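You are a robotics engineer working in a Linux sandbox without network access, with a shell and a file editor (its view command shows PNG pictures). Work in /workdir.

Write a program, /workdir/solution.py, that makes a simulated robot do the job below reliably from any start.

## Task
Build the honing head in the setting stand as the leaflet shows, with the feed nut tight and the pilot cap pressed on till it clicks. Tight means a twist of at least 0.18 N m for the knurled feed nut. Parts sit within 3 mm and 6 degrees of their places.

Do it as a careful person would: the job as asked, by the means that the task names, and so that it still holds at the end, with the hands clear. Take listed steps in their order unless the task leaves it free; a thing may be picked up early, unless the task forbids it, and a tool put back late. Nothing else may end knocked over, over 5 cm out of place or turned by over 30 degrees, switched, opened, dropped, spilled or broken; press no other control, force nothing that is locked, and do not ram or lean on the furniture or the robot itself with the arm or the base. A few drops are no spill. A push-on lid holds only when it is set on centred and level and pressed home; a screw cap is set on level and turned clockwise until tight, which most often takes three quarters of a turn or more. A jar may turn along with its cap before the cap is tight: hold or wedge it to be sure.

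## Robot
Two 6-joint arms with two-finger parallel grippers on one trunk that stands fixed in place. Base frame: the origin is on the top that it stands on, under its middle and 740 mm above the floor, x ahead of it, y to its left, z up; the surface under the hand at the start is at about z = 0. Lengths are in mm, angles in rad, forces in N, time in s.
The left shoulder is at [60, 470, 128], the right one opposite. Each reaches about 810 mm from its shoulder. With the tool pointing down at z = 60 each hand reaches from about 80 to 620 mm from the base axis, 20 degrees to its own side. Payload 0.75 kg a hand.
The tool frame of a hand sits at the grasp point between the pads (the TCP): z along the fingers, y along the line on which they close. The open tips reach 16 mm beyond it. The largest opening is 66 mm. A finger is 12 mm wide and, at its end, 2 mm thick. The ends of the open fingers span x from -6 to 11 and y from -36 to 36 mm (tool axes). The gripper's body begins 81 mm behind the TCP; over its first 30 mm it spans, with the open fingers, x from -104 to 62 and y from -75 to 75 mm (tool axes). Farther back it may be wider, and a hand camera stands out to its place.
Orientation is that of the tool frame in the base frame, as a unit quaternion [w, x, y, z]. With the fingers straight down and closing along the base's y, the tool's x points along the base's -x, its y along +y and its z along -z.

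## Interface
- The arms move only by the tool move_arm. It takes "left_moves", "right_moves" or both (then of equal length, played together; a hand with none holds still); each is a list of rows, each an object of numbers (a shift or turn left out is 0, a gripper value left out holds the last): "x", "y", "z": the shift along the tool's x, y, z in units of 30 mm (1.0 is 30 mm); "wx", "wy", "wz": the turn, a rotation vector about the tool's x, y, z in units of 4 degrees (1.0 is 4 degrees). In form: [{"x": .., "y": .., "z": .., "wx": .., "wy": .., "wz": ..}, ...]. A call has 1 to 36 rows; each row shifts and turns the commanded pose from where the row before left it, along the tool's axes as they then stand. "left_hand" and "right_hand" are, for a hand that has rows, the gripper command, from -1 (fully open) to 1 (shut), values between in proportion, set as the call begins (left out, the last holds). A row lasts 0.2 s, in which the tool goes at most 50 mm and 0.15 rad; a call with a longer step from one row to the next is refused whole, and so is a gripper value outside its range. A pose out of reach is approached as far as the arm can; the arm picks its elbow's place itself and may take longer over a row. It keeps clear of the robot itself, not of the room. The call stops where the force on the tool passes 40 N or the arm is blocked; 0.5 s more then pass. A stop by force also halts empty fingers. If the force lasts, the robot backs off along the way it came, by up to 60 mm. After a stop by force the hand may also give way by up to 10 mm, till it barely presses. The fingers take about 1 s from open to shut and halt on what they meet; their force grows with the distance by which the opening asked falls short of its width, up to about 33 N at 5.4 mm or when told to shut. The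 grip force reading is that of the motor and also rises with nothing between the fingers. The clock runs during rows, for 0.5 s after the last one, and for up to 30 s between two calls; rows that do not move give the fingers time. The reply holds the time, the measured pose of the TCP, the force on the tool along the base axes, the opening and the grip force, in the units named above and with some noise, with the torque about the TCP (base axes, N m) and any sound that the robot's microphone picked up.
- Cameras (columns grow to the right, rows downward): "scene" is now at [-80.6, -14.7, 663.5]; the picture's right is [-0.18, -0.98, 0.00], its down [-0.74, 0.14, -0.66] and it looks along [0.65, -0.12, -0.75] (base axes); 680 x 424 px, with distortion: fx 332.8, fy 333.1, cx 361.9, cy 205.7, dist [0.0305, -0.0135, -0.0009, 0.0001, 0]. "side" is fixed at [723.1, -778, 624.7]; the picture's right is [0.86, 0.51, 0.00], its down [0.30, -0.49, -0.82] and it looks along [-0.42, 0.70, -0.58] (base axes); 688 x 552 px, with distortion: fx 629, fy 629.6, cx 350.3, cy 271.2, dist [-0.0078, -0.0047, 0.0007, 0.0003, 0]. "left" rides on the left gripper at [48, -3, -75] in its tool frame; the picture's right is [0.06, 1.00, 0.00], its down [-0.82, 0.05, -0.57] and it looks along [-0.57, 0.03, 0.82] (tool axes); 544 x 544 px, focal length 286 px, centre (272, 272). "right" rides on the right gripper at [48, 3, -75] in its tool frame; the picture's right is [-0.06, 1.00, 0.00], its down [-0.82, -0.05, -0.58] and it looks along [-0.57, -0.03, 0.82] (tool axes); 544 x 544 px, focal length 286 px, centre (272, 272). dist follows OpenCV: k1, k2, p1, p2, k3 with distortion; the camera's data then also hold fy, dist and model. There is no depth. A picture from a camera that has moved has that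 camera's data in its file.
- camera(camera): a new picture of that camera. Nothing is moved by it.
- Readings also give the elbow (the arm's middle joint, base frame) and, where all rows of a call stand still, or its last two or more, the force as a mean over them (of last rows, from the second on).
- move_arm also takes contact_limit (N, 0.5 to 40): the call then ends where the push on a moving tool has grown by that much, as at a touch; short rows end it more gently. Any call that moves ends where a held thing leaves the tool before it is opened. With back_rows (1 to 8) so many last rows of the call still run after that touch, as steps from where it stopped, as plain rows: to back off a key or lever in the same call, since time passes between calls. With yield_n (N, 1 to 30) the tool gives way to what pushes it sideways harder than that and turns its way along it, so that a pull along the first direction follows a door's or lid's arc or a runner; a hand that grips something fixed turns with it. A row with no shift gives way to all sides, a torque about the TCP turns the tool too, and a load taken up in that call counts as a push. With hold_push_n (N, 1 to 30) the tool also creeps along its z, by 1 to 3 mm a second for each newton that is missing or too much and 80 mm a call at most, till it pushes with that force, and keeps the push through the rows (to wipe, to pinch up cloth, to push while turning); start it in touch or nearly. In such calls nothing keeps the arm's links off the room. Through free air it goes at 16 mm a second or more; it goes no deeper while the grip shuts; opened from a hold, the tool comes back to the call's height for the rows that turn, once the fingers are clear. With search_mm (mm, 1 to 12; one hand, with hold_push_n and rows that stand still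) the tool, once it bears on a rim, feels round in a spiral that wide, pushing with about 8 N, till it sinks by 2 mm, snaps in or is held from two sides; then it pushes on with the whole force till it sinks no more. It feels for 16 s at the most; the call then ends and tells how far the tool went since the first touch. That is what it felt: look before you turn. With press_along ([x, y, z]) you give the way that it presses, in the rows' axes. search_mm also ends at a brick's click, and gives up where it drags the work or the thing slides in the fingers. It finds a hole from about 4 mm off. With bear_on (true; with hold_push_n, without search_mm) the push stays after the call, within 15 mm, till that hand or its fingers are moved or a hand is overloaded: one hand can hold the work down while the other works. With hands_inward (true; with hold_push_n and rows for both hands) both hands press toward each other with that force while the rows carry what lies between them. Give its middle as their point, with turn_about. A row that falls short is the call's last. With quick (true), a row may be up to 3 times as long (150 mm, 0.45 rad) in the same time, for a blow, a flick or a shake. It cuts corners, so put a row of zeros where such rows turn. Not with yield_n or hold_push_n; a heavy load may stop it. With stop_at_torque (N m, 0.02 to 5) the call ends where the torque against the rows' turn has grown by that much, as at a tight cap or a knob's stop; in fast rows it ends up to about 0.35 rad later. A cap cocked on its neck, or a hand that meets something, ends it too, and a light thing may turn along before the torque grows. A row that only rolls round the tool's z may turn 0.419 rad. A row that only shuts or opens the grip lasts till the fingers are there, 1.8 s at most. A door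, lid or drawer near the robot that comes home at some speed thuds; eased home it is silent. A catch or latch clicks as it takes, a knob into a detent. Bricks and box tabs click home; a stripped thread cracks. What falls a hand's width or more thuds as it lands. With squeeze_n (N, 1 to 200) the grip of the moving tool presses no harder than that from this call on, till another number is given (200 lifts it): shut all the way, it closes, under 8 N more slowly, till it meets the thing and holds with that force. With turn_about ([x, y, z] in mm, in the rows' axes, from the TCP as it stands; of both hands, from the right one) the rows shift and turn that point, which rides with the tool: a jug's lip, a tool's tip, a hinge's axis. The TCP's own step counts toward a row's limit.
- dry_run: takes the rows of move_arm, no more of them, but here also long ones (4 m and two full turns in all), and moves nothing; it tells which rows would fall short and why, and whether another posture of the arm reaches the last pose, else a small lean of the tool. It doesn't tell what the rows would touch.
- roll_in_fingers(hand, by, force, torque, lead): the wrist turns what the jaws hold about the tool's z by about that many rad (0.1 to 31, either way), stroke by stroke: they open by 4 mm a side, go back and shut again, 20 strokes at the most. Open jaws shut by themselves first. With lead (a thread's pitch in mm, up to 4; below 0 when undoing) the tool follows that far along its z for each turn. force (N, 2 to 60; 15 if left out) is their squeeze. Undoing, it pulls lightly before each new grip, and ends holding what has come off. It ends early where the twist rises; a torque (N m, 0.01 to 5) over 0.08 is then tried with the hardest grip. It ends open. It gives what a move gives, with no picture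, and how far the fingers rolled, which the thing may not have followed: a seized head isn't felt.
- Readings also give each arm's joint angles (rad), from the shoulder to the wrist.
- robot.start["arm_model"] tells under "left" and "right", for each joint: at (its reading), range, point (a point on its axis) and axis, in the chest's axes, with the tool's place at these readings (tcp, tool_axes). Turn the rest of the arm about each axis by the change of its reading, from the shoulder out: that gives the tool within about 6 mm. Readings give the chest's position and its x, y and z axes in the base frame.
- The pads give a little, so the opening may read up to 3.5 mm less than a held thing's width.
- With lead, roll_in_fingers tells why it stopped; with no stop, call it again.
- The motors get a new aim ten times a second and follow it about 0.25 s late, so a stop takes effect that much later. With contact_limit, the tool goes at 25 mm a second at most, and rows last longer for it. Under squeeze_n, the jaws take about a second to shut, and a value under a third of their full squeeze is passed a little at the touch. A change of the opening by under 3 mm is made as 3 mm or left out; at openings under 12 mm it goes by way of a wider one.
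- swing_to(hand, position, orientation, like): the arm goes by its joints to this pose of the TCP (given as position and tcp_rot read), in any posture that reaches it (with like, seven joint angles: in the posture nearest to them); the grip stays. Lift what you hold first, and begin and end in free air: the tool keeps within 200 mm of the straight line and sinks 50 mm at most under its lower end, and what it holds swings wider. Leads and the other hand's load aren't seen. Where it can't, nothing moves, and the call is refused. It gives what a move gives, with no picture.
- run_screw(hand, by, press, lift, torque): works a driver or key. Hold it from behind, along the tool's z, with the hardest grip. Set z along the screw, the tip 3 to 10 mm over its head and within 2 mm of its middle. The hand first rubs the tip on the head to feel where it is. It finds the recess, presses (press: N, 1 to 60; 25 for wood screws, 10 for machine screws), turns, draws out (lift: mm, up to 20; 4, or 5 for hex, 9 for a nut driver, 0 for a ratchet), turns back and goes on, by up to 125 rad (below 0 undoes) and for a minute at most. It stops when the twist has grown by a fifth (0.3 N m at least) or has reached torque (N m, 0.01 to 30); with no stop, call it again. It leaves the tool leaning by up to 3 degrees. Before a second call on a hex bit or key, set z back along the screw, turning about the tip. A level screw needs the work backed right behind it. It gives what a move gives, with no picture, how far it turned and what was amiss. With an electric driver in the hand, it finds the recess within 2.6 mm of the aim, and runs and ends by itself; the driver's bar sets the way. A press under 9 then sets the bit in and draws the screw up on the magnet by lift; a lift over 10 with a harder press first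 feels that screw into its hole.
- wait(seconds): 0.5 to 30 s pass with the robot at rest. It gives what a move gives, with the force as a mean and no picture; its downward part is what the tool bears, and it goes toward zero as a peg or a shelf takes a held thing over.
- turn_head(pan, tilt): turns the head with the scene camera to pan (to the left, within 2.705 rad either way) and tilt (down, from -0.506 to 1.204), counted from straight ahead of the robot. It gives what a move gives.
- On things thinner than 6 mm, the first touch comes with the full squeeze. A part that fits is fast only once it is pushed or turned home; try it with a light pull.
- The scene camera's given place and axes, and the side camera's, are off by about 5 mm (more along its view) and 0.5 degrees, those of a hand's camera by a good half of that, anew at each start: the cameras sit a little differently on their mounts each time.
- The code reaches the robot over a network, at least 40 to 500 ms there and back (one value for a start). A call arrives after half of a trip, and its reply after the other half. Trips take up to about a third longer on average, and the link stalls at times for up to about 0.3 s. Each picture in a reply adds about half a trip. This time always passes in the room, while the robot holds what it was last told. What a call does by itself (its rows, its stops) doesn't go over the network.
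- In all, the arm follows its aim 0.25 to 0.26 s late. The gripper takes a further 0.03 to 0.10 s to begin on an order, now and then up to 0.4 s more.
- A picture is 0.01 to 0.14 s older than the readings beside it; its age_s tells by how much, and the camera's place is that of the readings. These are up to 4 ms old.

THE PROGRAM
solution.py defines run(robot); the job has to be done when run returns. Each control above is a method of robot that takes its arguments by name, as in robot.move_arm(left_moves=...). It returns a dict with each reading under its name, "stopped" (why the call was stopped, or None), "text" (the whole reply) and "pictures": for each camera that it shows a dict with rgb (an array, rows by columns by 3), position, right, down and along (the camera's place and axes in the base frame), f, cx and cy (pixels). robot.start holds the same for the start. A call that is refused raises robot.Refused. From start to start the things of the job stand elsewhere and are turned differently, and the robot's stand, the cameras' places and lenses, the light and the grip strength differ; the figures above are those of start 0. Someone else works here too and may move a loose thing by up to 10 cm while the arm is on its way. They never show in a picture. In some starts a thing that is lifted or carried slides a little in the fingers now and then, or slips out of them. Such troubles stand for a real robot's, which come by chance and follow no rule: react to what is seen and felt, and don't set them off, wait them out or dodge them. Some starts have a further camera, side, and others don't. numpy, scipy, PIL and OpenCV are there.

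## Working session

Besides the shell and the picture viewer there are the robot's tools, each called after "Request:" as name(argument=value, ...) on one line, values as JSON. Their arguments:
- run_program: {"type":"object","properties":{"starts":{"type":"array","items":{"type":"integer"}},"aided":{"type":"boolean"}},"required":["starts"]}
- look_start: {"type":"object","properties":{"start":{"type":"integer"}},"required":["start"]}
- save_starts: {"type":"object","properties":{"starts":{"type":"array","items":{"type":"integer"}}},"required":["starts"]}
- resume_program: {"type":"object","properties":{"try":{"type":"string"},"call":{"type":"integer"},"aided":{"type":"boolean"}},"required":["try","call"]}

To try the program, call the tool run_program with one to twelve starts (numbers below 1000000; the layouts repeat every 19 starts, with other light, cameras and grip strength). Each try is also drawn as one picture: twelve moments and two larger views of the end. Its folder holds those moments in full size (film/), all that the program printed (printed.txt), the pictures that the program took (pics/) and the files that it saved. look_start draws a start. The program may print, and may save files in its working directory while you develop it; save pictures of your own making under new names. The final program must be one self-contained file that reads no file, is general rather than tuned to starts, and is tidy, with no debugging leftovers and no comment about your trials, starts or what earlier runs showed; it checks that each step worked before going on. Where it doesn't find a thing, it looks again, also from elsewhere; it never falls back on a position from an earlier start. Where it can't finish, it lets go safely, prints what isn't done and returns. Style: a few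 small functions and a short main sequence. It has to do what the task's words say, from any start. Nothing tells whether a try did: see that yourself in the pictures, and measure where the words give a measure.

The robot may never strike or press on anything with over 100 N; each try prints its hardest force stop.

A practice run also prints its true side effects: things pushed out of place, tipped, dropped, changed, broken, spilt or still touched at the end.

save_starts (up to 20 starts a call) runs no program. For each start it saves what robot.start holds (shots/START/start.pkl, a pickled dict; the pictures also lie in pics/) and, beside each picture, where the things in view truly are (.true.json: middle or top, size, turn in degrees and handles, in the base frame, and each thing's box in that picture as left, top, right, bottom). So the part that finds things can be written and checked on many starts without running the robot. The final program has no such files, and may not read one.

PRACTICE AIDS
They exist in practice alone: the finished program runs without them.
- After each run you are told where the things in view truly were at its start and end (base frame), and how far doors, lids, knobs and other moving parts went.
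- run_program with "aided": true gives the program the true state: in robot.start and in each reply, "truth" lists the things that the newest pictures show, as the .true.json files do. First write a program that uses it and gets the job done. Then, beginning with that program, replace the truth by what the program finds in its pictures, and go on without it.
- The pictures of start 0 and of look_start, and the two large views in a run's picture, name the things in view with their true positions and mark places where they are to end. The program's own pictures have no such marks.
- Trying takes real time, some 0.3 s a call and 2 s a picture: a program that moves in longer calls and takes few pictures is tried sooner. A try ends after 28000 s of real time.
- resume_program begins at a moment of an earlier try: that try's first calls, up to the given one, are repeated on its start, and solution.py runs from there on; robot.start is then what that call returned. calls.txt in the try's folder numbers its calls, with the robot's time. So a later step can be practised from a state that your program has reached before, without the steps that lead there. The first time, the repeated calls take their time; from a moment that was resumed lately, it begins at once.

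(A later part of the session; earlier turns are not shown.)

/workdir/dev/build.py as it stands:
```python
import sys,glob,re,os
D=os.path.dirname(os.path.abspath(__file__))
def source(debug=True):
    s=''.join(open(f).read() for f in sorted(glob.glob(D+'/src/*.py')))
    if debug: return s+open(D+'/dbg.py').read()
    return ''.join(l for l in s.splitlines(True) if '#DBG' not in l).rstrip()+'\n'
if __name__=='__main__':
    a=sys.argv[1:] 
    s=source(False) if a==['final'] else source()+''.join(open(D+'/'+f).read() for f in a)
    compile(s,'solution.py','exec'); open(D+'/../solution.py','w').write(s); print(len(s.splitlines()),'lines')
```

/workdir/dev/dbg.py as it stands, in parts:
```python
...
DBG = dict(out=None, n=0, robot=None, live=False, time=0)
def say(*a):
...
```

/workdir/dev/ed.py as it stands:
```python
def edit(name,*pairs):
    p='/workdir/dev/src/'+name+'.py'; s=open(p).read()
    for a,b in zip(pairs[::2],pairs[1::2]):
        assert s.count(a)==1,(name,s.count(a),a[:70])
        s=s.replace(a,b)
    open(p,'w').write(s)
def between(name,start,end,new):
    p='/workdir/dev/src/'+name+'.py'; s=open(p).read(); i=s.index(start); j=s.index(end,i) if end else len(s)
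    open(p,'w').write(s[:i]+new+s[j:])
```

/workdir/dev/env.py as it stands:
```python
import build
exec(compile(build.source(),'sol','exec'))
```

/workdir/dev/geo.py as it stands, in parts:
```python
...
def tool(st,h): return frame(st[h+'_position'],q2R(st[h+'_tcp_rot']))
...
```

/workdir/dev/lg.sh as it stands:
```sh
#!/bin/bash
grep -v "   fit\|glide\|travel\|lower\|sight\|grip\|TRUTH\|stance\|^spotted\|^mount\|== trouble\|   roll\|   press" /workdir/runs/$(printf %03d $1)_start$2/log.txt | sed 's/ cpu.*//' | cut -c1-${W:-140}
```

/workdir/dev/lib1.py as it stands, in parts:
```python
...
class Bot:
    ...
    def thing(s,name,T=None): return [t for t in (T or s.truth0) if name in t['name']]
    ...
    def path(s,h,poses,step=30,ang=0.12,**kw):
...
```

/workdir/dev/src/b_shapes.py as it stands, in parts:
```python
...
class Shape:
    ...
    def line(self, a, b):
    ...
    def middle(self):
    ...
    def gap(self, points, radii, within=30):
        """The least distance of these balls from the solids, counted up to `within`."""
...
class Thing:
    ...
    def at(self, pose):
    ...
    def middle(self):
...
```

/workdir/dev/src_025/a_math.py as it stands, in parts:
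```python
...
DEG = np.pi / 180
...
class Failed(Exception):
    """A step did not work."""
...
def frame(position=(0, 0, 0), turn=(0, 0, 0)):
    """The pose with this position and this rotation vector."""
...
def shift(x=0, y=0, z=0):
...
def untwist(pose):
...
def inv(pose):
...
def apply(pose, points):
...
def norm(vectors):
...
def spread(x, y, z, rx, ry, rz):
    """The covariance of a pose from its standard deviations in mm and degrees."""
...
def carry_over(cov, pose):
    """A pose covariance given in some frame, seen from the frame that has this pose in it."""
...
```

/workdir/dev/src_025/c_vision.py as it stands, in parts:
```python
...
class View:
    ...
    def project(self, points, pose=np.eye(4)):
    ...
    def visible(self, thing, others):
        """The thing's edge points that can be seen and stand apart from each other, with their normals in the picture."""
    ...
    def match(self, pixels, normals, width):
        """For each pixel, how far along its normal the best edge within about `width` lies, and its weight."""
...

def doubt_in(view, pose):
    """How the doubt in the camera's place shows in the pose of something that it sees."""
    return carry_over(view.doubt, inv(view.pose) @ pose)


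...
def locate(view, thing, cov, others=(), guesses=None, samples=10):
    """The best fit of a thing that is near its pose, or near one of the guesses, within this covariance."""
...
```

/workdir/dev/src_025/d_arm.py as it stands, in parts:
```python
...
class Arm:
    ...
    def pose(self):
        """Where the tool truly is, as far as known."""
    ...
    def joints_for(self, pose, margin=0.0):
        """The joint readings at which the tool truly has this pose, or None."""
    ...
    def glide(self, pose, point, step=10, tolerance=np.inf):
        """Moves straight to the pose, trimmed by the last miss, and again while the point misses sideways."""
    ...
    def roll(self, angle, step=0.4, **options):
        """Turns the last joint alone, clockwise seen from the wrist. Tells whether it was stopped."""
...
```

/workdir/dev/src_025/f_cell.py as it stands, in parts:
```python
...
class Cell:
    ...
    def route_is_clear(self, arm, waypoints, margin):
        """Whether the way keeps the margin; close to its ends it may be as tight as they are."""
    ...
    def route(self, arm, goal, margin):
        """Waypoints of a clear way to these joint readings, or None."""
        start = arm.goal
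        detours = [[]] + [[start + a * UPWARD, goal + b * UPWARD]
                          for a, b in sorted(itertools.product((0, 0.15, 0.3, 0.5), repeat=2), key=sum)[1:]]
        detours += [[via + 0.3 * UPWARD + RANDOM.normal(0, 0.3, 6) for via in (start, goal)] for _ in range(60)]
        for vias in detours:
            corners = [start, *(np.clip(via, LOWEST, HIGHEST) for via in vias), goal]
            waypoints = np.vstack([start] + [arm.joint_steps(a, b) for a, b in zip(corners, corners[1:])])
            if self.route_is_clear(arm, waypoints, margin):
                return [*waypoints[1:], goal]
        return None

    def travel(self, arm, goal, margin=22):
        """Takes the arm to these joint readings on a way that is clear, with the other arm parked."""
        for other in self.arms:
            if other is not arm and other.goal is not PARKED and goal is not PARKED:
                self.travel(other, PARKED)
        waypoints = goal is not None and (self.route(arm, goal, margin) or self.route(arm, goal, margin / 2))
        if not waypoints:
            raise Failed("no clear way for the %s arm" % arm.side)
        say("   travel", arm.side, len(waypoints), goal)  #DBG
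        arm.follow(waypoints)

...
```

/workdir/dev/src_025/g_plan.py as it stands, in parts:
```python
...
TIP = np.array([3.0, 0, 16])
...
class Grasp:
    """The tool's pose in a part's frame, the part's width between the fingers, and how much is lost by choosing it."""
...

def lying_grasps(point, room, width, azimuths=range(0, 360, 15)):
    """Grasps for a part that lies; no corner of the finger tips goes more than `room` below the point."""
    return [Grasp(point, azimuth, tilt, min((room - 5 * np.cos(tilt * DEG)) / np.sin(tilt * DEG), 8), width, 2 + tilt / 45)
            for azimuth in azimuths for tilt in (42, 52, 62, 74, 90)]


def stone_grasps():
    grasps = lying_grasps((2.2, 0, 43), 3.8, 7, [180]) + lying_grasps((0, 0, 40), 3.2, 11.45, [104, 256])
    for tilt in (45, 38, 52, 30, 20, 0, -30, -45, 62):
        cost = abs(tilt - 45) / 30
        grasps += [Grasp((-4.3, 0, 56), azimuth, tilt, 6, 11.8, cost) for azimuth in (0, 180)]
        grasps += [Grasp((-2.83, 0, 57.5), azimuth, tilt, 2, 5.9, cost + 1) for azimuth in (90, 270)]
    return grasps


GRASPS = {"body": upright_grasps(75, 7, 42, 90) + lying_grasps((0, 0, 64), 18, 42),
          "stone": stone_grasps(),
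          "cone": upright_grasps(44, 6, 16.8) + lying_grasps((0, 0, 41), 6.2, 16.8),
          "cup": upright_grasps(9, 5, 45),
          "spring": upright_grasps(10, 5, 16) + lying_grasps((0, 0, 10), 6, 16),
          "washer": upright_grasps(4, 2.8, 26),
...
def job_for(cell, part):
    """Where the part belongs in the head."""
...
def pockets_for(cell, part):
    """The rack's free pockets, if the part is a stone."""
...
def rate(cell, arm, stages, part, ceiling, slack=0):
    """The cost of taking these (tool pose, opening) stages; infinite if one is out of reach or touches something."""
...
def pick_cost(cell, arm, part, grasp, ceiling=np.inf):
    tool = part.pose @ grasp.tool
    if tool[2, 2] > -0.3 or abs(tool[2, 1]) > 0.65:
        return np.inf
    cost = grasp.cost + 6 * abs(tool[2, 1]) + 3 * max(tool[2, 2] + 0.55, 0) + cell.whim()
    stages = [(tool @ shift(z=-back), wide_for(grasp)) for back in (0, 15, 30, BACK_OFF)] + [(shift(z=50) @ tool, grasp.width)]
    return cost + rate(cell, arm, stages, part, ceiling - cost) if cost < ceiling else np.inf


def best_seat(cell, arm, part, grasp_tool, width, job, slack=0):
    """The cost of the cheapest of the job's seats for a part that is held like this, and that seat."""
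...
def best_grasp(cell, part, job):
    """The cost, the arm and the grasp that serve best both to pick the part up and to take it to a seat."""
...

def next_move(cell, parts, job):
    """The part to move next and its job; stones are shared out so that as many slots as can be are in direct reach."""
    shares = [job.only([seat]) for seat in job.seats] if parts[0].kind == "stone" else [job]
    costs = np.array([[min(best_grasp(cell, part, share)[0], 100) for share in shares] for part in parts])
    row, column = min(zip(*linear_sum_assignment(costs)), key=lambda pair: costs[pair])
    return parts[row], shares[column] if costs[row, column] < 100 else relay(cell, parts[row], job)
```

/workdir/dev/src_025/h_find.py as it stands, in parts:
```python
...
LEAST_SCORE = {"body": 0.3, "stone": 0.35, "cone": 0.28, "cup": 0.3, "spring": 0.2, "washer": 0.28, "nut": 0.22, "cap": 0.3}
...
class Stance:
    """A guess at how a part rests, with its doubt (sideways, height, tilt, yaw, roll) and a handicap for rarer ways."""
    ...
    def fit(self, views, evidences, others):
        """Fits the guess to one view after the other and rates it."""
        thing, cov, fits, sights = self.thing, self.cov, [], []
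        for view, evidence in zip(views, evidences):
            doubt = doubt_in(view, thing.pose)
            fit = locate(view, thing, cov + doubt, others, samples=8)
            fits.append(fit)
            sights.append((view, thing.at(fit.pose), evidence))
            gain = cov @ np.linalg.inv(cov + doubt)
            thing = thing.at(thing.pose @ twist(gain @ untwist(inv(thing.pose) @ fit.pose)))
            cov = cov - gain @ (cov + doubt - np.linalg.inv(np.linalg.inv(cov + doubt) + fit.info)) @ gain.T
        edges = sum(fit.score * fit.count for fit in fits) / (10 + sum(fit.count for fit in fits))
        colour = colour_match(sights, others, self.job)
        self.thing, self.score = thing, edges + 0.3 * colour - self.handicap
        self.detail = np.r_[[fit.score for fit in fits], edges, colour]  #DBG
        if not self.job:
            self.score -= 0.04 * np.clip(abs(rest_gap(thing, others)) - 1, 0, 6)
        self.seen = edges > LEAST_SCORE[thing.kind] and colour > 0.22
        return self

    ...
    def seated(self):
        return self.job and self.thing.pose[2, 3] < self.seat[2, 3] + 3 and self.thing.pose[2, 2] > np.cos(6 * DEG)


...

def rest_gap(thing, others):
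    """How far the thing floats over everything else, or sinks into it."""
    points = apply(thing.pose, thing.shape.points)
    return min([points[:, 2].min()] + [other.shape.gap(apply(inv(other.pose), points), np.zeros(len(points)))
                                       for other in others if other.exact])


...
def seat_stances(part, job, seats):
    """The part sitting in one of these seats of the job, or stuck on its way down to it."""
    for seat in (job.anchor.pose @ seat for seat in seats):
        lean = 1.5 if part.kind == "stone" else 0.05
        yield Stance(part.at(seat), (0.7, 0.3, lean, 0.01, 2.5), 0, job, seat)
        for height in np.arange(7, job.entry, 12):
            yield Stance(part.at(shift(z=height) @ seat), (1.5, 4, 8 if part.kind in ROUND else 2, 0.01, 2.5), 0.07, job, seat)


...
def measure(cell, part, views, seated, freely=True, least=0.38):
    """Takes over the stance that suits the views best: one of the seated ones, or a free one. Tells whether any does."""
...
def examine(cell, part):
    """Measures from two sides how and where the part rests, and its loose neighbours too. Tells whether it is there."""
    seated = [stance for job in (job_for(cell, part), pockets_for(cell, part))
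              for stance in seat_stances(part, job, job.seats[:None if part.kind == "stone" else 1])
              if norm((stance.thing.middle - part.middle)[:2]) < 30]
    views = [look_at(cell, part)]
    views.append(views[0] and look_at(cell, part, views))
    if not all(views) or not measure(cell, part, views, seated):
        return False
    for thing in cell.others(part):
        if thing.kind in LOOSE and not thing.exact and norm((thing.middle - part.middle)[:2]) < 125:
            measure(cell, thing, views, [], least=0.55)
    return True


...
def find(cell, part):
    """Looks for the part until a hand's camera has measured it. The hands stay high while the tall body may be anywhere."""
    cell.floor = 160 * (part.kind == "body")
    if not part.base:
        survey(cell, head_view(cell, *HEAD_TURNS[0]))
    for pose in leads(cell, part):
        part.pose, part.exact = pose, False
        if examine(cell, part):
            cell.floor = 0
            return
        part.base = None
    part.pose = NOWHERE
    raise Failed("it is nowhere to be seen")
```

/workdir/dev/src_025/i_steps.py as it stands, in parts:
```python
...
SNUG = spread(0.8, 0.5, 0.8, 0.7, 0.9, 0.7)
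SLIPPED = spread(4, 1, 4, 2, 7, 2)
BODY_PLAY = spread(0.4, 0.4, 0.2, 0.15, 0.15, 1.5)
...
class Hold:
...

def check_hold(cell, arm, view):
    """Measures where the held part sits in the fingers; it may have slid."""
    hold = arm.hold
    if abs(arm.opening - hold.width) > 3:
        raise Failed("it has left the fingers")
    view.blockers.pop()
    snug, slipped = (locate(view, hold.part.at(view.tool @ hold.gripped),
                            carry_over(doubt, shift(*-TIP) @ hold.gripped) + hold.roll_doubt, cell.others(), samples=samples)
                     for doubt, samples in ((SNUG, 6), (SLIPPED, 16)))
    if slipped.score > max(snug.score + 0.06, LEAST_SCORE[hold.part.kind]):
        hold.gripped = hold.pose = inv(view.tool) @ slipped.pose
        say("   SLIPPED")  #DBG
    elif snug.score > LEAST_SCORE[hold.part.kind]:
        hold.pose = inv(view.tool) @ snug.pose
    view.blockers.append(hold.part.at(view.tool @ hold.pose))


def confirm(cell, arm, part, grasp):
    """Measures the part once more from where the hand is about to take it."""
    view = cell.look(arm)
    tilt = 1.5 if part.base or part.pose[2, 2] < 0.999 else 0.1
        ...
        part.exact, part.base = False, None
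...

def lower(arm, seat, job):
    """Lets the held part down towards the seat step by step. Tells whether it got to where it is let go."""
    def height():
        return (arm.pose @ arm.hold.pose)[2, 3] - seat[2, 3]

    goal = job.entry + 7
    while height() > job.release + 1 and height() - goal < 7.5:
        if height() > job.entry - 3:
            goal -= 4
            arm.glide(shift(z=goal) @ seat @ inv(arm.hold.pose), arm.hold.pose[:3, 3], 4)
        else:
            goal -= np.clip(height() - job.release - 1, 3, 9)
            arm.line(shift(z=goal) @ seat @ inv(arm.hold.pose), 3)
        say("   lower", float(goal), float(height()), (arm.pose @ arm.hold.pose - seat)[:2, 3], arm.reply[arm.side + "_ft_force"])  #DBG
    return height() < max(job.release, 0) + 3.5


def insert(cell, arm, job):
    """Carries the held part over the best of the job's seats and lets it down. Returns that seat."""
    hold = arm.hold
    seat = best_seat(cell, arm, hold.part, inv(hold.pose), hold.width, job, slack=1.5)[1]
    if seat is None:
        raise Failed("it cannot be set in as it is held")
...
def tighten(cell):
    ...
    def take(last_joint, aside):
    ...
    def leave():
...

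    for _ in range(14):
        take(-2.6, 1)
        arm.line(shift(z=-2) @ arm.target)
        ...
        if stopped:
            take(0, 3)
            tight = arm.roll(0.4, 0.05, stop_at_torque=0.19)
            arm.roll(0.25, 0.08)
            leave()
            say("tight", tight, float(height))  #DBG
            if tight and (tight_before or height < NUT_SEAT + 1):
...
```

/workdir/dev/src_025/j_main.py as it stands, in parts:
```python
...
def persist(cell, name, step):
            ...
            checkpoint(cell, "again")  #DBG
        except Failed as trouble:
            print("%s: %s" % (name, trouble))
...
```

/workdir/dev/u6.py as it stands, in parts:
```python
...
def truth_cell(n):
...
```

```bash
cd /workdir/runs; for d in 025_start* 023_start* 022_start*; do if grep -q "^tight" $d/log.txt; then echo "$d $(grep -B5 '^tight' $d/log.txt | grep 'roll 0.[42]\|grip 0 ' | awk '{ if ($1=="grip") printf "| F%s ", $4; else printf "%s:%s%s ", $3, $6, substr($8,1,1)}') free $(grep 'roll 5.20' $d/log.txt | head -6 | awk '{gsub(/\]/,"",$6); s+=$6} END {printf "%.2f", s/6}')"; fi; done
```

```text
025_start114 | F33.40 0.28:-0.18]T 0.50:0.55]F  free 0.10
025_start116 | F27.40 0.35:-0.1]T 0.58:0.38]F  free 0.10
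025_start117 | F32.70 0.14:-0.12]T 0.36:0.46]F  free 0.06
025_start118 | F22.10 0.32:-0.14]T 0.55:0.21]F  free 0.07
025_start119 | F33.60 0.28:-0.16]T 0.51:0.34]F  free 0.08
025_start122 | F27.60 0.12:-0.08]T 0.34:0.32]F  free 0.08
025_start124 | F32.80 0.32:-0.18]T 0.55:0.46]F  free 0.10
025_start126 | F32.90 0.12:-0.14]T 0.34:0.43]F  free 0.09
025_start128 | F31.80 0.15:-0.17]T 0.38:0.37]F  free 0.10
025_start129 | F21.00 0.39:0.46]F 0.64:0.28]F | F21.30 0.16:-0.13]T 0.38:0.27]F  free 0.10
025_start131 | F32.70 0.13:-0.1]T 0.35:0.54]F  free 0.09
022_start1 | F33.40 0.11:-0.1]T 0.35:0.3]F  free 0.08
022_start11 | F33.10 0.15:-0.09]T 0.37:0.49]F  free 0.10
022_start13 | F32.90 0.13:-0.1]T 0.36:0.27]F  free 0.10
022_start16 | F26.20 0.25:-0.14]T 0.48:0.24]F  free 0.09
022_start5 | F33.10 0.13:-0.14]T 0.35:0.48]F  free 0.10
```

```bash
cd /workdir/dev; cat x4d.py | head -60; ls ../runs | tr '\n' ' '
```

```text
def run(robot):
    robot = Spy(robot); cell = restore(robot, '/workdir/runs/017_start16/cp_stroke_7.pkl'); T = cell.things
    left, arm = cell.arms; nut = T['nut']; six = np.eye(6)[5]; arm.held = None
    def on_axis(z, x=0, j6=0):
        j = arm.joints_for(shift(*apply(T['body'].pose, (0, 0, z))) @ pointing(1.09, 0)); j[5] = j6
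        return forward(arm.side, j + arm.offsets) @ shift(x=-x)
    for z, x in ((143, 0), (135, 0), (135, 3), (143, 3.5), (128, 0)):
        for k, limit in enumerate((0.25, 0.32, 0.4, 0.5)):
            arm.grip(44)
            if k == 0: arm.line(on_axis(z + 10, x, 0)); arm.glide(on_axis(z + 4, x, 0), np.zeros(3))
            arm.glide(on_axis(z, x, arm.goal[5]), np.zeros(3), 5, 1.0)
            arm.grip(0); j = arm.joints[5]; p = untwist(inv(arm.pose) @ T['body'].pose)[:3]
            r = arm.send([six * 0.06] * 6, stop_at_torque=limit)
            say('TEST', z, x, limit, p, 'turned %.3f' % (arm.joints[5] - j), r['right_torque'], r['right_opening'], r['stopped'])
            if r['stopped']: arm.start_over()
            else: arm.goal, arm.aim = arm.goal + six * 0.36, arm.aim + six * 0.36; break
        cell.look(arm); truth('nut'); truth('body')
    arm.grip(44); arm.glide(on_axis(137, 0, 0), np.zeros(3), 5, 1.0); arm.grip(0)
    r = arm.read(robot.roll_in_fingers(hand=arm.side, by=1, force=20, torque=0.25, lead=1.0)); print(r['text'][-200:])
    cell.look(arm); truth('nut'); truth('body')
002_start2 003_start7 004_start18 005_start6 005_start7 006_start6 007_start0 007_start12 008_start0 009_start12 009_start16 009_start18 009_start8 010_start0 010_start19 010_start38 010_start57 010_start76 010_start95 011_start16 012_start16 013_start16 014_start16 015_start16 016_start16 017_start16 018_start16 019_start16 020_start16 021_start0 022_start1 022_start10 022_start11 022_start13 022_start14 022_start16 022_start17 022_start4 022_start5 023_start19 023_start21 023_start22 023_start25 023_start26 023_start27 023_start28 023_start31 023_start34 023_start37 024_start114 024_start115 024_start116 024_start117 024_start118 024_start119 024_start122 024_start124 024_start126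 024_start128 024_start129 024_start131 025_start114 025_start115 025_start116 025_start117 025_start118 025_start119 025_start122 025_start124 025_start126 025_start128 025_start129 025_start131 026_start114 026_start118 
```

```bash
cd /workdir/runs; grep -h "roll_in_fingers" 01*_start16/log.txt 020_start16/log.txt | cut -c1-330 | tail -8; grep -h "TEST" 01*_start16/log.txt 020_start16/log.txt | cut -c1-200 | tail -40; ls 025_start129 | head -20; cat 025_start129/printed.txt | tail -20
```

```text
   >> 423 roll_in_fingers fingers rolled: 5.672 | strokes: 5
   >> 425 roll_in_fingers fingers rolled: 1.134 | strokes: 3
   >> 427 roll_in_fingers fingers rolled: 0.628 | strokes: 3
   >> 575 roll_in_fingers fingers rolled: 0.087 | strokes: 2 | stopped: the twist at the wrist rose to the torque asked for
TEST 143 0 0.25 [ -0.08  -0.27 141.21] turned 0.176 [-0.03, -0.11, -0.19] 30.80 stopped in row 4 (right hand): the torque grew by the amount asked; the commanded pose is now the measured one
TEST 143 0 0.32 [ -0.81  -0.15 144.26] turned 0.347 [-0.06, 0.05, 0.27] 30.80 None
TEST 135 0 0.25 [ -2.84  -0.8  130.44] turned 0.343 [0.1, -0.02, 0.26] 27.70 None
TEST 135 3 0.25 [  2.24  -0.71 133.78] turned 0.349 [-0.05, 0.06, 0.27] 28.50 None
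TEST 143 3.50 0.25 [  1.22  -0.38 138.54] turned 0.211 [-0.13, -0.01, -0.14] 30.80 stopped in row 5 (right hand): the torque grew by the amount asked; the commanded pose is now the measured one
TEST 143 3.50 0.32 [  3.53  -0.12 141.93] turned 0.353 [-0.03, 0.08, 0.26] 30.80 None
TEST 128 0 0.25 [ -2.11  -0.84 126.28] turned 0.346 [-0.14, 0.07, 0.21] 26.10 None
calls.txt
cp_027_things.pkl
cp_065_body.pkl
cp_097_stone.pkl
cp_132_stone.pkl
cp_163_stone.pkl
cp_199_again.pkl
cp_207_stone.pkl
cp_255_cone.pkl
cp_286_cup.pkl
cp_322_spring.pkl
cp_355_washer.pkl
cp_387_nut.pkl
cp_492_nut.pkl
cp_528_cap.pkl
cp_541_on.pkl
cp_542_withdrawing.pkl
film
film.png
fits.pkl
done
```

```bash
cd /workdir/dev; cat > /tmp/e1.py <<'EOF'
import sys; sys.path.insert(0,'/workdir/dev')
from ed import *
edit('c_vision','''def doubt_in(view, pose):''','''def agreement(view, thing, cov, others):
    """How well the thing's edges suit the picture (0 to 1), each counted by how much it tells about the pose."""
    points, normals = view.visible(thing, others)
    if len(points) < 12:
        return 0
    misses, strengths = view.match(view.project(points, thing.pose), normals, 1)
    slopes = view.slopes(points, thing.pose, normals)
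    leverage = (slopes @ np.linalg.inv(slopes.T @ slopes / 30 + np.linalg.inv(cov)) * slopes).sum(1)
    return np.average(strengths * np.exp(-0.5 * (misses / 0.7) ** 2), weights=leverage)


def doubt_in(view, pose):''')
edit('i_steps','SLIPPED = spread(4, 1, 4, 2, 7, 2)','SLIPPED = spread(3, 0.5, 3, 0.7, 6, 0.7)\nSLIDES = (0, -5, 5, -10, 12, 20)')
between('i_steps','def check_hold(','def confirm(','''def check_hold(cell, arm, view):
    """Measures where the held part sits in the fingers; it may have slid, a long one by a good way."""
    hold, others = arm.hold, cell.others()
    if abs(arm.opening - hold.width) > 3:
        raise Failed("it has left the fingers")
    view.blockers.pop()
    part, start = hold.part, view.tool @ hold.gripped
    snug, loose = (carry_over(doubt, shift(*-TIP) @ hold.gripped) + hold.roll_doubt for doubt in (SNUG, SLIPPED))
    fits = [locate(view, part.at(start), snug, others, samples=6)]
    fits += [locate(view, part.at(start @ shift(z=slide)), loose, others) for slide in SLIDES[:None if part.shape.middle[2] > 20 else 1]]
    best = max(fits, key=lambda fit: agreement(view, part.at(fit.pose), loose, others) + 0.1 * (fit is fits[0]))
    if best.score > LEAST_SCORE[part.kind]:
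        hold.pose = inv(view.tool) @ best.pose
        if best is not fits[0]:
            hold.gripped = hold.pose
            say("   SLIPPED", untwist(inv(start) @ best.pose) / (1, 1, 1, DEG, DEG, DEG), float(fits[0].score), float(best.score))  #DBG
    view.blockers.append(part.at(view.tool @ hold.pose))


''')
between('i_steps','def lower(','def insert(','''def lower(arm, seat, job):
    """Lets the held part down towards the seat step by step. Tells whether it got to where it is let go.

    A part that has met something keeps the hand behind its command or pushes it aside.
    """
    def height():
        return (arm.pose @ arm.hold.pose)[2, 3] - seat[2, 3]

    goal, lags = job.entry + 7, [0]
    while height() > job.release + 1 and lags[-1] < 7.5 and min(lags[-3:]) < 5.2:
        if height() > job.entry - 3:
            goal -= 4
            arm.glide(shift(z=goal) @ seat @ inv(arm.hold.pose), arm.hold.pose[:3, 3], 4)
        else:
            goal -= np.clip(height() - job.release - 1, 3, 9)
            arm.line(shift(z=goal) @ seat @ inv(arm.hold.pose), 3)
        lags.append(height() - goal)
        say("   lower", float(goal), float(height()), (arm.pose @ arm.hold.pose - seat)[:2, 3], arm.reply[arm.side + "_ft_force"])  #DBG
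    return height() < max(job.release, 0) + 3.5 and norm((arm.pose @ arm.hold.pose - seat)[:2, 3]) < 4.5


''')
edit('f_cell','''        """Waypoints of a clear way to these joint readings, or None."""''','''        """Waypoints of a way to these joint readings that keeps the margin, or else half of it; None if there is none."""''',
'''        for vias in detours:
''','''        for least, vias in itertools.product((margin, margin / 2), detours):
''','if self.route_is_clear(arm, waypoints, margin):','if self.route_is_clear(arm, waypoints, least):',
'(self.route(arm, goal, margin) or self.route(arm, goal, margin / 2))','self.route(arm, goal, margin)')
edit('h_find','''        self.seen = edges > LEAST_SCORE[thing.kind] and colour > 0.22
''','''        self.seen = edges > LEAST_SCORE[thing.kind] and colour > 0.22 and (self.job or gap_to(others, [thing.middle]) > -4.5)
''','''    points = apply(thing.pose, thing.shape.points)
    return min([points[:, 2].min()] + [other.shape.gap(apply(inv(other.pose), points), np.zeros(len(points)))
                                       for other in others if other.exact])
''','''    points = apply(thing.pose, thing.shape.points)
    return min(points[:, 2].min(), gap_to(others, points))
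''','''def rest_gap(thing, others):''','''def gap_to(things, points):
    """The least distance of the points from those of the things that have been measured; below 0 inside one."""
    return min((thing.shape.gap(apply(inv(thing.pose), points), np.zeros(len(points))) for thing in things if thing.exact), default=30)


def rest_gap(thing, others):''',
'''    if not all(views) or not measure(cell, part, views, seated):
        return False
''','''    if not all(views):
        return False
''','''            measure(cell, thing, views, [], least=0.55)
    return True
''','''            measure(cell, thing, views, [], least=0.55)
    return measure(cell, part, views, seated)
''','''    """Measures from two sides how and where the part rests, and its loose neighbours too. Tells whether it is there."""''','''    """Measures from two sides how and where the part and its loose neighbours rest. Tells whether it is there."""''',
'self.thing.pose[2, 2] > np.cos(6 * DEG)','self.thing.pose[2, 2] > np.cos(10 * DEG if self.job.anchor.kind == "rack" else 6 * DEG)',
'''        lean = 1.5 if part.kind == "stone" else 0.05
        yield Stance(part.at(seat), (0.7, 0.3, lean, 0.01, 2.5), 0, job, seat)
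''','''        play, lean = (1.1, 3) if job.anchor.kind == "rack" else (0.7, 1.5 if part.kind == "stone" else 0.05)
        yield Stance(part.at(seat), (play, 0.3, lean, 0.01, 2.5), 0, job, seat)
''')
between('g_plan','def lying_grasps(','    for tilt in (45, 38','''def lying_grasps(point, room, width, azimuths=range(0, 360, 15)):
    """Grasps for a part that lies, with the hand either way round; no corner of the finger tips goes more than `room` below the point."""
    depths = {tilt: min((room - 5 * abs(np.cos(tilt * DEG))) / np.sin(tilt * DEG), 8) for tilt in (42, 52, 62, 74, 90, 110, 130)}
    return [Grasp(point, azimuth + turn, -tilt if turn else tilt, depth, width, 2 + tilt / 45 + turn / 180)
            for azimuth in azimuths for tilt, depth in depths.items() for turn in (0, 180)]


def stone_grasps():
    grasps = lying_grasps((2.2, 0, 43), 3.8, 7, [180]) + lying_grasps((0, 0, 40), 3.2, 11.45, [104, 256])
    grasps += lying_grasps((-4.3, 0, 53), 6, 11.8, [0])
''')
edit('g_plan','def next_move(','''def choose_top(cell, stone):
    """Takes that one of a loose stone's two like ends for its top by which it is handled better."""
    def cost(pose):
        stone.pose = pose
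        return min(best_grasp(cell, stone, job_for(cell, stone))[0], best_grasp(cell, stone, pockets_for(cell, stone))[0] + 30, 100) - pose[2, 2]

    stone.pose = min(stone.pose, stone.pose @ frame((0, 0, 62), (np.pi, 0, 0)), key=cost)


def next_move(''')
edit('h_find','''            cell.floor = 0
            return
''','''            cell.floor = 0
            if part.kind == "stone" and not part.base:
                choose_top(cell, part)
            return
''')
edit('i_steps','''    for _ in range(14):
''','''    def twist_hard():
        take(0, 3)
        resisted = arm.roll(0.4, 0.05, stop_at_torque=0.19)
        arm.roll(0.25, 0.08)
        leave()
        return resisted

    for _ in range(14):
''','''            take(0, 3)
            tight = arm.roll(0.4, 0.05, stop_at_torque=0.19)
            arm.roll(0.25, 0.08)
            leave()
''','''            tight = any(twist_hard() for _ in range(3))
''')
edit('j_main','except Failed as trouble:','except (Failed, np.linalg.LinAlgError, cv2.error) as trouble:')
EOF
python3 /tmp/e1.py && python3 build.py && export OMP_NUM_THREADS=1 && (python3 u6.py 0 1 2 3 4 5 6 7 8 9 > o1.txt & python3 u6.py 10 11 12 13 14 15 16 17 18 > o2.txt; wait; cat o1.txt o2.txt)
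```

```text
1956 lines
L0 views sta10 rac53 hol15 sta39 str54 body [42, 2] | bod:l2.2 sto:l1.5 sto:r2.3 sto:l2.9 sto:l1.0>ra sto:r2.4 con:r2.2 cup:r1.6 spr:r1.7 was:r0.7 nut:r1.3 cap:r4.0 cpu 29
L1 views sta11 rac54 hol40 sta48 str52 body [65, 18] | bod:r0.9 sto:l1.5 sto:l1.8 sto:r3.2 sto:l3.2 con:r0.8 cup:r3.9 spr:r1.7 was:r0.6 nut:r1.3 cap:r2.2 cpu 18
L2 views sta14 rac52 hol54 sta46 str54 body [53, 3] | bod:l0.1 sto:l1.6 sto:l2.0 sto:l2.4 sto:l2.7 con:r1.0 cup:r1.6 spr:r1.7 was:r0.7 nut:r1.3 cap:r2.2 cpu 17
L3 views sta8 rac50 hol28 sta51 str62 body [52, 18] | bod:r1.0 sto:l1.5 sto:l1.8 sto:r2.4 sto:r3.0 con:r0.8 cup:r1.6 spr:r3.5 was:r0.7 nut:r2.0 cap:r2.2 cpu 20
L4 views sta14 rac52 hol53 sta46 str54 body [37, 41] | bod:r0.2 sto:l1.6 sto:l2.0 sto:l2.4 sto:l2.7 con:r3.9 cup:r1.6 spr:l9.3 was:r0.7 nut:r1.3 cap:r2.2 cpu 20
L5 views sta14 rac52 hol54 sta46 str54 body [19, 52] | bod:r0.1 sto:l1.6 sto:l2.0 sto:l2.4 sto:l2.7 con:r0.8 cup:r1.6 spr:r1.7 was:r1.4 nut:r1.3 cap:r2.2 cpu 19
L6 views sta9 rac50 hol28 sta42 str57 body [62, 12] | bod:r1.3 sto:l1.5 sto:l1.9 sto:l3.4 sto:r4.3 con:r0.8 cup:r1.6 spr:r1.7 was:r0.7 nut:r1.3 cap:r2.2 cpu 19
L7 views sta10 rac53 hol15 sta39 str54 body [67, 15] | bod:r1.3 sto:l1.5 sto:r2.3 sto:l2.9 sto:l1.0>ra sto:r2.4 con:r0.8 cup:r1.6 spr:r1.7 was:r0.7 nut:r3.1 cap:r2.2 cpu 28
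L8 views sta14 rac52 hol54 sta46 str54 body [58, 17] | bod:l0.1 sto:l1.6 sto:l2.0 sto:l2.4 sto:l2.7 con:r0.8 cup:r1.6 spr:r1.7 was:r0.7 nut:r4.1 cap:r2.2 cpu 18
L9 views sta10 rac53 hol15 sta39 str54 body [18, 52] | bod:r0.2 sto:l1.5 sto:r2.3 sto:l2.9 sto:l1.0>ra sto:r2.4 con:r0.9 cup:r1.7 spr:r1.7 was:r0.7 nut:r1.3 cap:r2.2 cpu 30
L10 views sta9 rac50 hol28 sta42 str57 body [55, 8] | bod:l1.4 sto:l1.5 sto:l1.9 sto:l3.4 sto:r4.3 con:r0.8 cup:r1.6 spr:r1.7 was:r5.2 nut:r1.3 cap:r2.2 cpu 21
L11 views sta11 rac57 hol45 sta50 str53 body [10, 59] | bod:r0.1 sto:l1.6 sto:l1.8 sto:r2.9 sto:r3.7 con:r0.8 cup:r1.6 spr:r4.1 was:r0.7 nut:r1.3 cap:r2.4 cpu 20
L12 views sta11 rac54 hol40 sta48 str52 body [55, 8] | bod:l1.4 sto:l1.5 sto:l1.8 sto:r3.2 sto:l3.2 con:r0.8 cup:r1.6 spr:r1.7 was:r1.6 nut:r1.3 cap:r2.2 cpu 18
L13 views sta11 rac54 hol40 sta48 str52 body [43, 29] | bod:r0.2 sto:l1.5 sto:l1.8 sto:r3.2 sto:l3.2 con:r0.8 cup:r1.6 spr:r2.0 was:r2.1 nut:r1.3 cap:r2.5 cpu 19
L14 views sta14 rac52 hol54 sta46 str54 body [14, 1] | bod:l6.2 sto:l1.6 sto:l2.0 sto:l2.4 sto:l2.7 con:r0.8 cup:r2.6 spr:r1.7 was:r5.2 nut:r1.3 cap:r2.2 cpu 18
L15 views sta14 rac52 hol51 sta46 str54 body [16, 62] | bod:r0.1 sto:l1.6 sto:l2.0 sto:l2.4 sto:l2.7 con:r1.1 cup:r1.6 spr:r1.9 was:r5.2 nut:r2.8 cap:r2.2 cpu 18
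L16 views sta13 rac51 hol52 sta39 str52 body [21, 18] | bod:l0.7 sto:l1.6 sto:l1.9 sto:l2.4 sto:l2.6 con:r0.8 cup:r1.7 spr:r1.8 was:r4.8 nut:r1.3 cap:r2.2 cpu 17
L17 views sta9 rac58 hol51 sta51 str55 body [9, 66] | bod:r0.1 sto:l1.5 sto:l1.9 sto:r3.1 sto:l1.2>ra sto:r2.1 con:r2.0 cup:r1.7 spr:r2.8 was:r0.7 nut:r1.4 cap:r2.2 cpu 30
L18 views sta14 rac52 hol54 sta46 str54 body [25, 38] | bod:l0.1 sto:l1.6 sto:l2.0 sto:l2.4 sto:l2.7 con:r0.8 cup:r1.6 spr:r1.7 was:r0.7 nut:r1.3 cap:r2.2 cpu 18
```

```bash
cd /workdir/dev; cat > w1.py <<'EOF'
from u6 import *
cell=truth_cell(4); T=cell.things
for k,t in T.items(): print(k,t.middle)
part=T['spring']
for arm in cell.arms:
    R=sorted([(pick_cost(cell,arm,part,g),i) for i,g in enumerate(GRASPS['spring'])])[:8]
    for c,i in R:
        g=GRASPS['spring'][i]; tool=part.pose@g.tool; j=arm.joints_for(tool)
        if c<99: print(arm.side,'%.1f'%c,g.cost,tool[:3,2],j,cell.gap(arm,j,30,[part]), best_seat(cell,arm,part,g.tool,g.width,job_for(cell,part))[0])
EOF
OMP_NUM_THREADS=1 python3 w1.py; ./lg.sh 25 118 | grep -i "grasp\|trouble\|meet\|reach"
```

```text
robot [  8.5   0.  250. ]
rack [190. 190.  13.]
stand [220. -50.  22.]
holder [310. 140.  16.]
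strip [ 300. -290.   12.]
leaflet [483.5  -56.97 133.  ]
stone -75 [190.07 115.    37.  ]
stone -25 [190.07 165.    37.  ]
stone 25 [190.07 215.    37.  ]
stone 75 [190.07 265.    37.  ]
cap [ 154. -150.    9.]
spring [161. -79.   9.]
cone [  49. -351.   25.]
washer [ 300. -350.   21.]
cup [292.  27.   8.]
body [ 96. -14.  78.]
nut [ 233. -373.    7.]
left 12.9 0.0 [ 0.  0. -1.] [ 1.38  0.85  0.92 -0.    1.37  1.47] 0.4561123122488766 0.9510039242399424
right 12.8 0.0 [ 0.  0. -1.] [ 1.31  0.34  1.83 -0.    0.97  1.22] 0.4561123122488766 0.9734322692954431
grasp body left 0.17 [ 0. -0. -1.] 42 to stand
grasp stone left 1.61 [ 0.62  0.01 -0.78] 11.80 to body
grasp stone left 2.04 [-0.61 -0.01 -0.79] 11.80 to body
grasp stone left 2.59 [ 0.6   0.02 -0.8 ] 11.80 to body
grasp stone left 2.73 [-0.61 -0.01 -0.79] 11.80 to body
grasp cone right 3.36 [-0.13 -0.22 -0.97] 16.80 to body
   >> 205 move_arm right hand out of reach, approached as far as the arm can: row 2 (row 2: the arm would meet the robot's body; short by 5.
== TROUBLE the right arm did not get where it was sent | call 206 t 382.60
grasp cone right 3.47 [ 0.43 -0.25 -0.87] 16.80 to body
   >> 220 move_arm right hand out of reach, approached as far as the arm can: row 1 (row 1: the arm would meet the robot's body; short by 12
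== TROUBLE the right arm did not get where it was sent | call 221 t 409.50
grasp cone right 3.79 [-0.13 -0.48 -0.87] 16.80 to body
   >> 236 move_arm right hand out of reach, approached as far as the arm can: row 1 (row 1: the arm would meet the robot's body; short by 3.
== TROUBLE the right arm did not get where it was sent | call 237 t 437.80
grasp cone right 3.56 [ 0.25 -0.43 -0.87] 16.80 to body
   >> 252 move_arm right hand out of reach, approached as far as the arm can: row 2 (row 2: the arm would meet the robot's body; short by 5.
== TROUBLE the right arm did not get where it was sent | call 253 t 463.90
grasp cone right 3.90 [ 0.   -0.26 -0.97] 16.80 to body
grasp cup right 1.65 [ 0.  0. -1.] 45 to body
grasp spring right 6.32 [ 0.26  0.   -0.97] 16 to body
grasp washer right 0.67 [-0. -0. -1.] 26 to body
grasp nut right 1.32 [-0. -0. -1.] 32 to body
grasp cap right 1.78 [ 0.  0. -1.] 18 to body
```

```bash
cd /workdir/dev; cat > /tmp/e2.py <<'EOF'
import sys; sys.path.insert(0,'/workdir/dev')
from ed import *
edit('g_plan','return cost + rate(cell, arm, stages, part, ceiling - cost) if cost < ceiling else np.inf','return cost + rate(cell, arm, stages, part, ceiling - cost, slack=cell.retrying) if cost < ceiling else np.inf')
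EOF
python3 /tmp/e2.py; sed -i 's/DBG.get(.limit., 1150)/DBG.get("limit", 1400)/' dbg.py; python3 build.py; cp -r src src_027
```

```text
1956 lines
```

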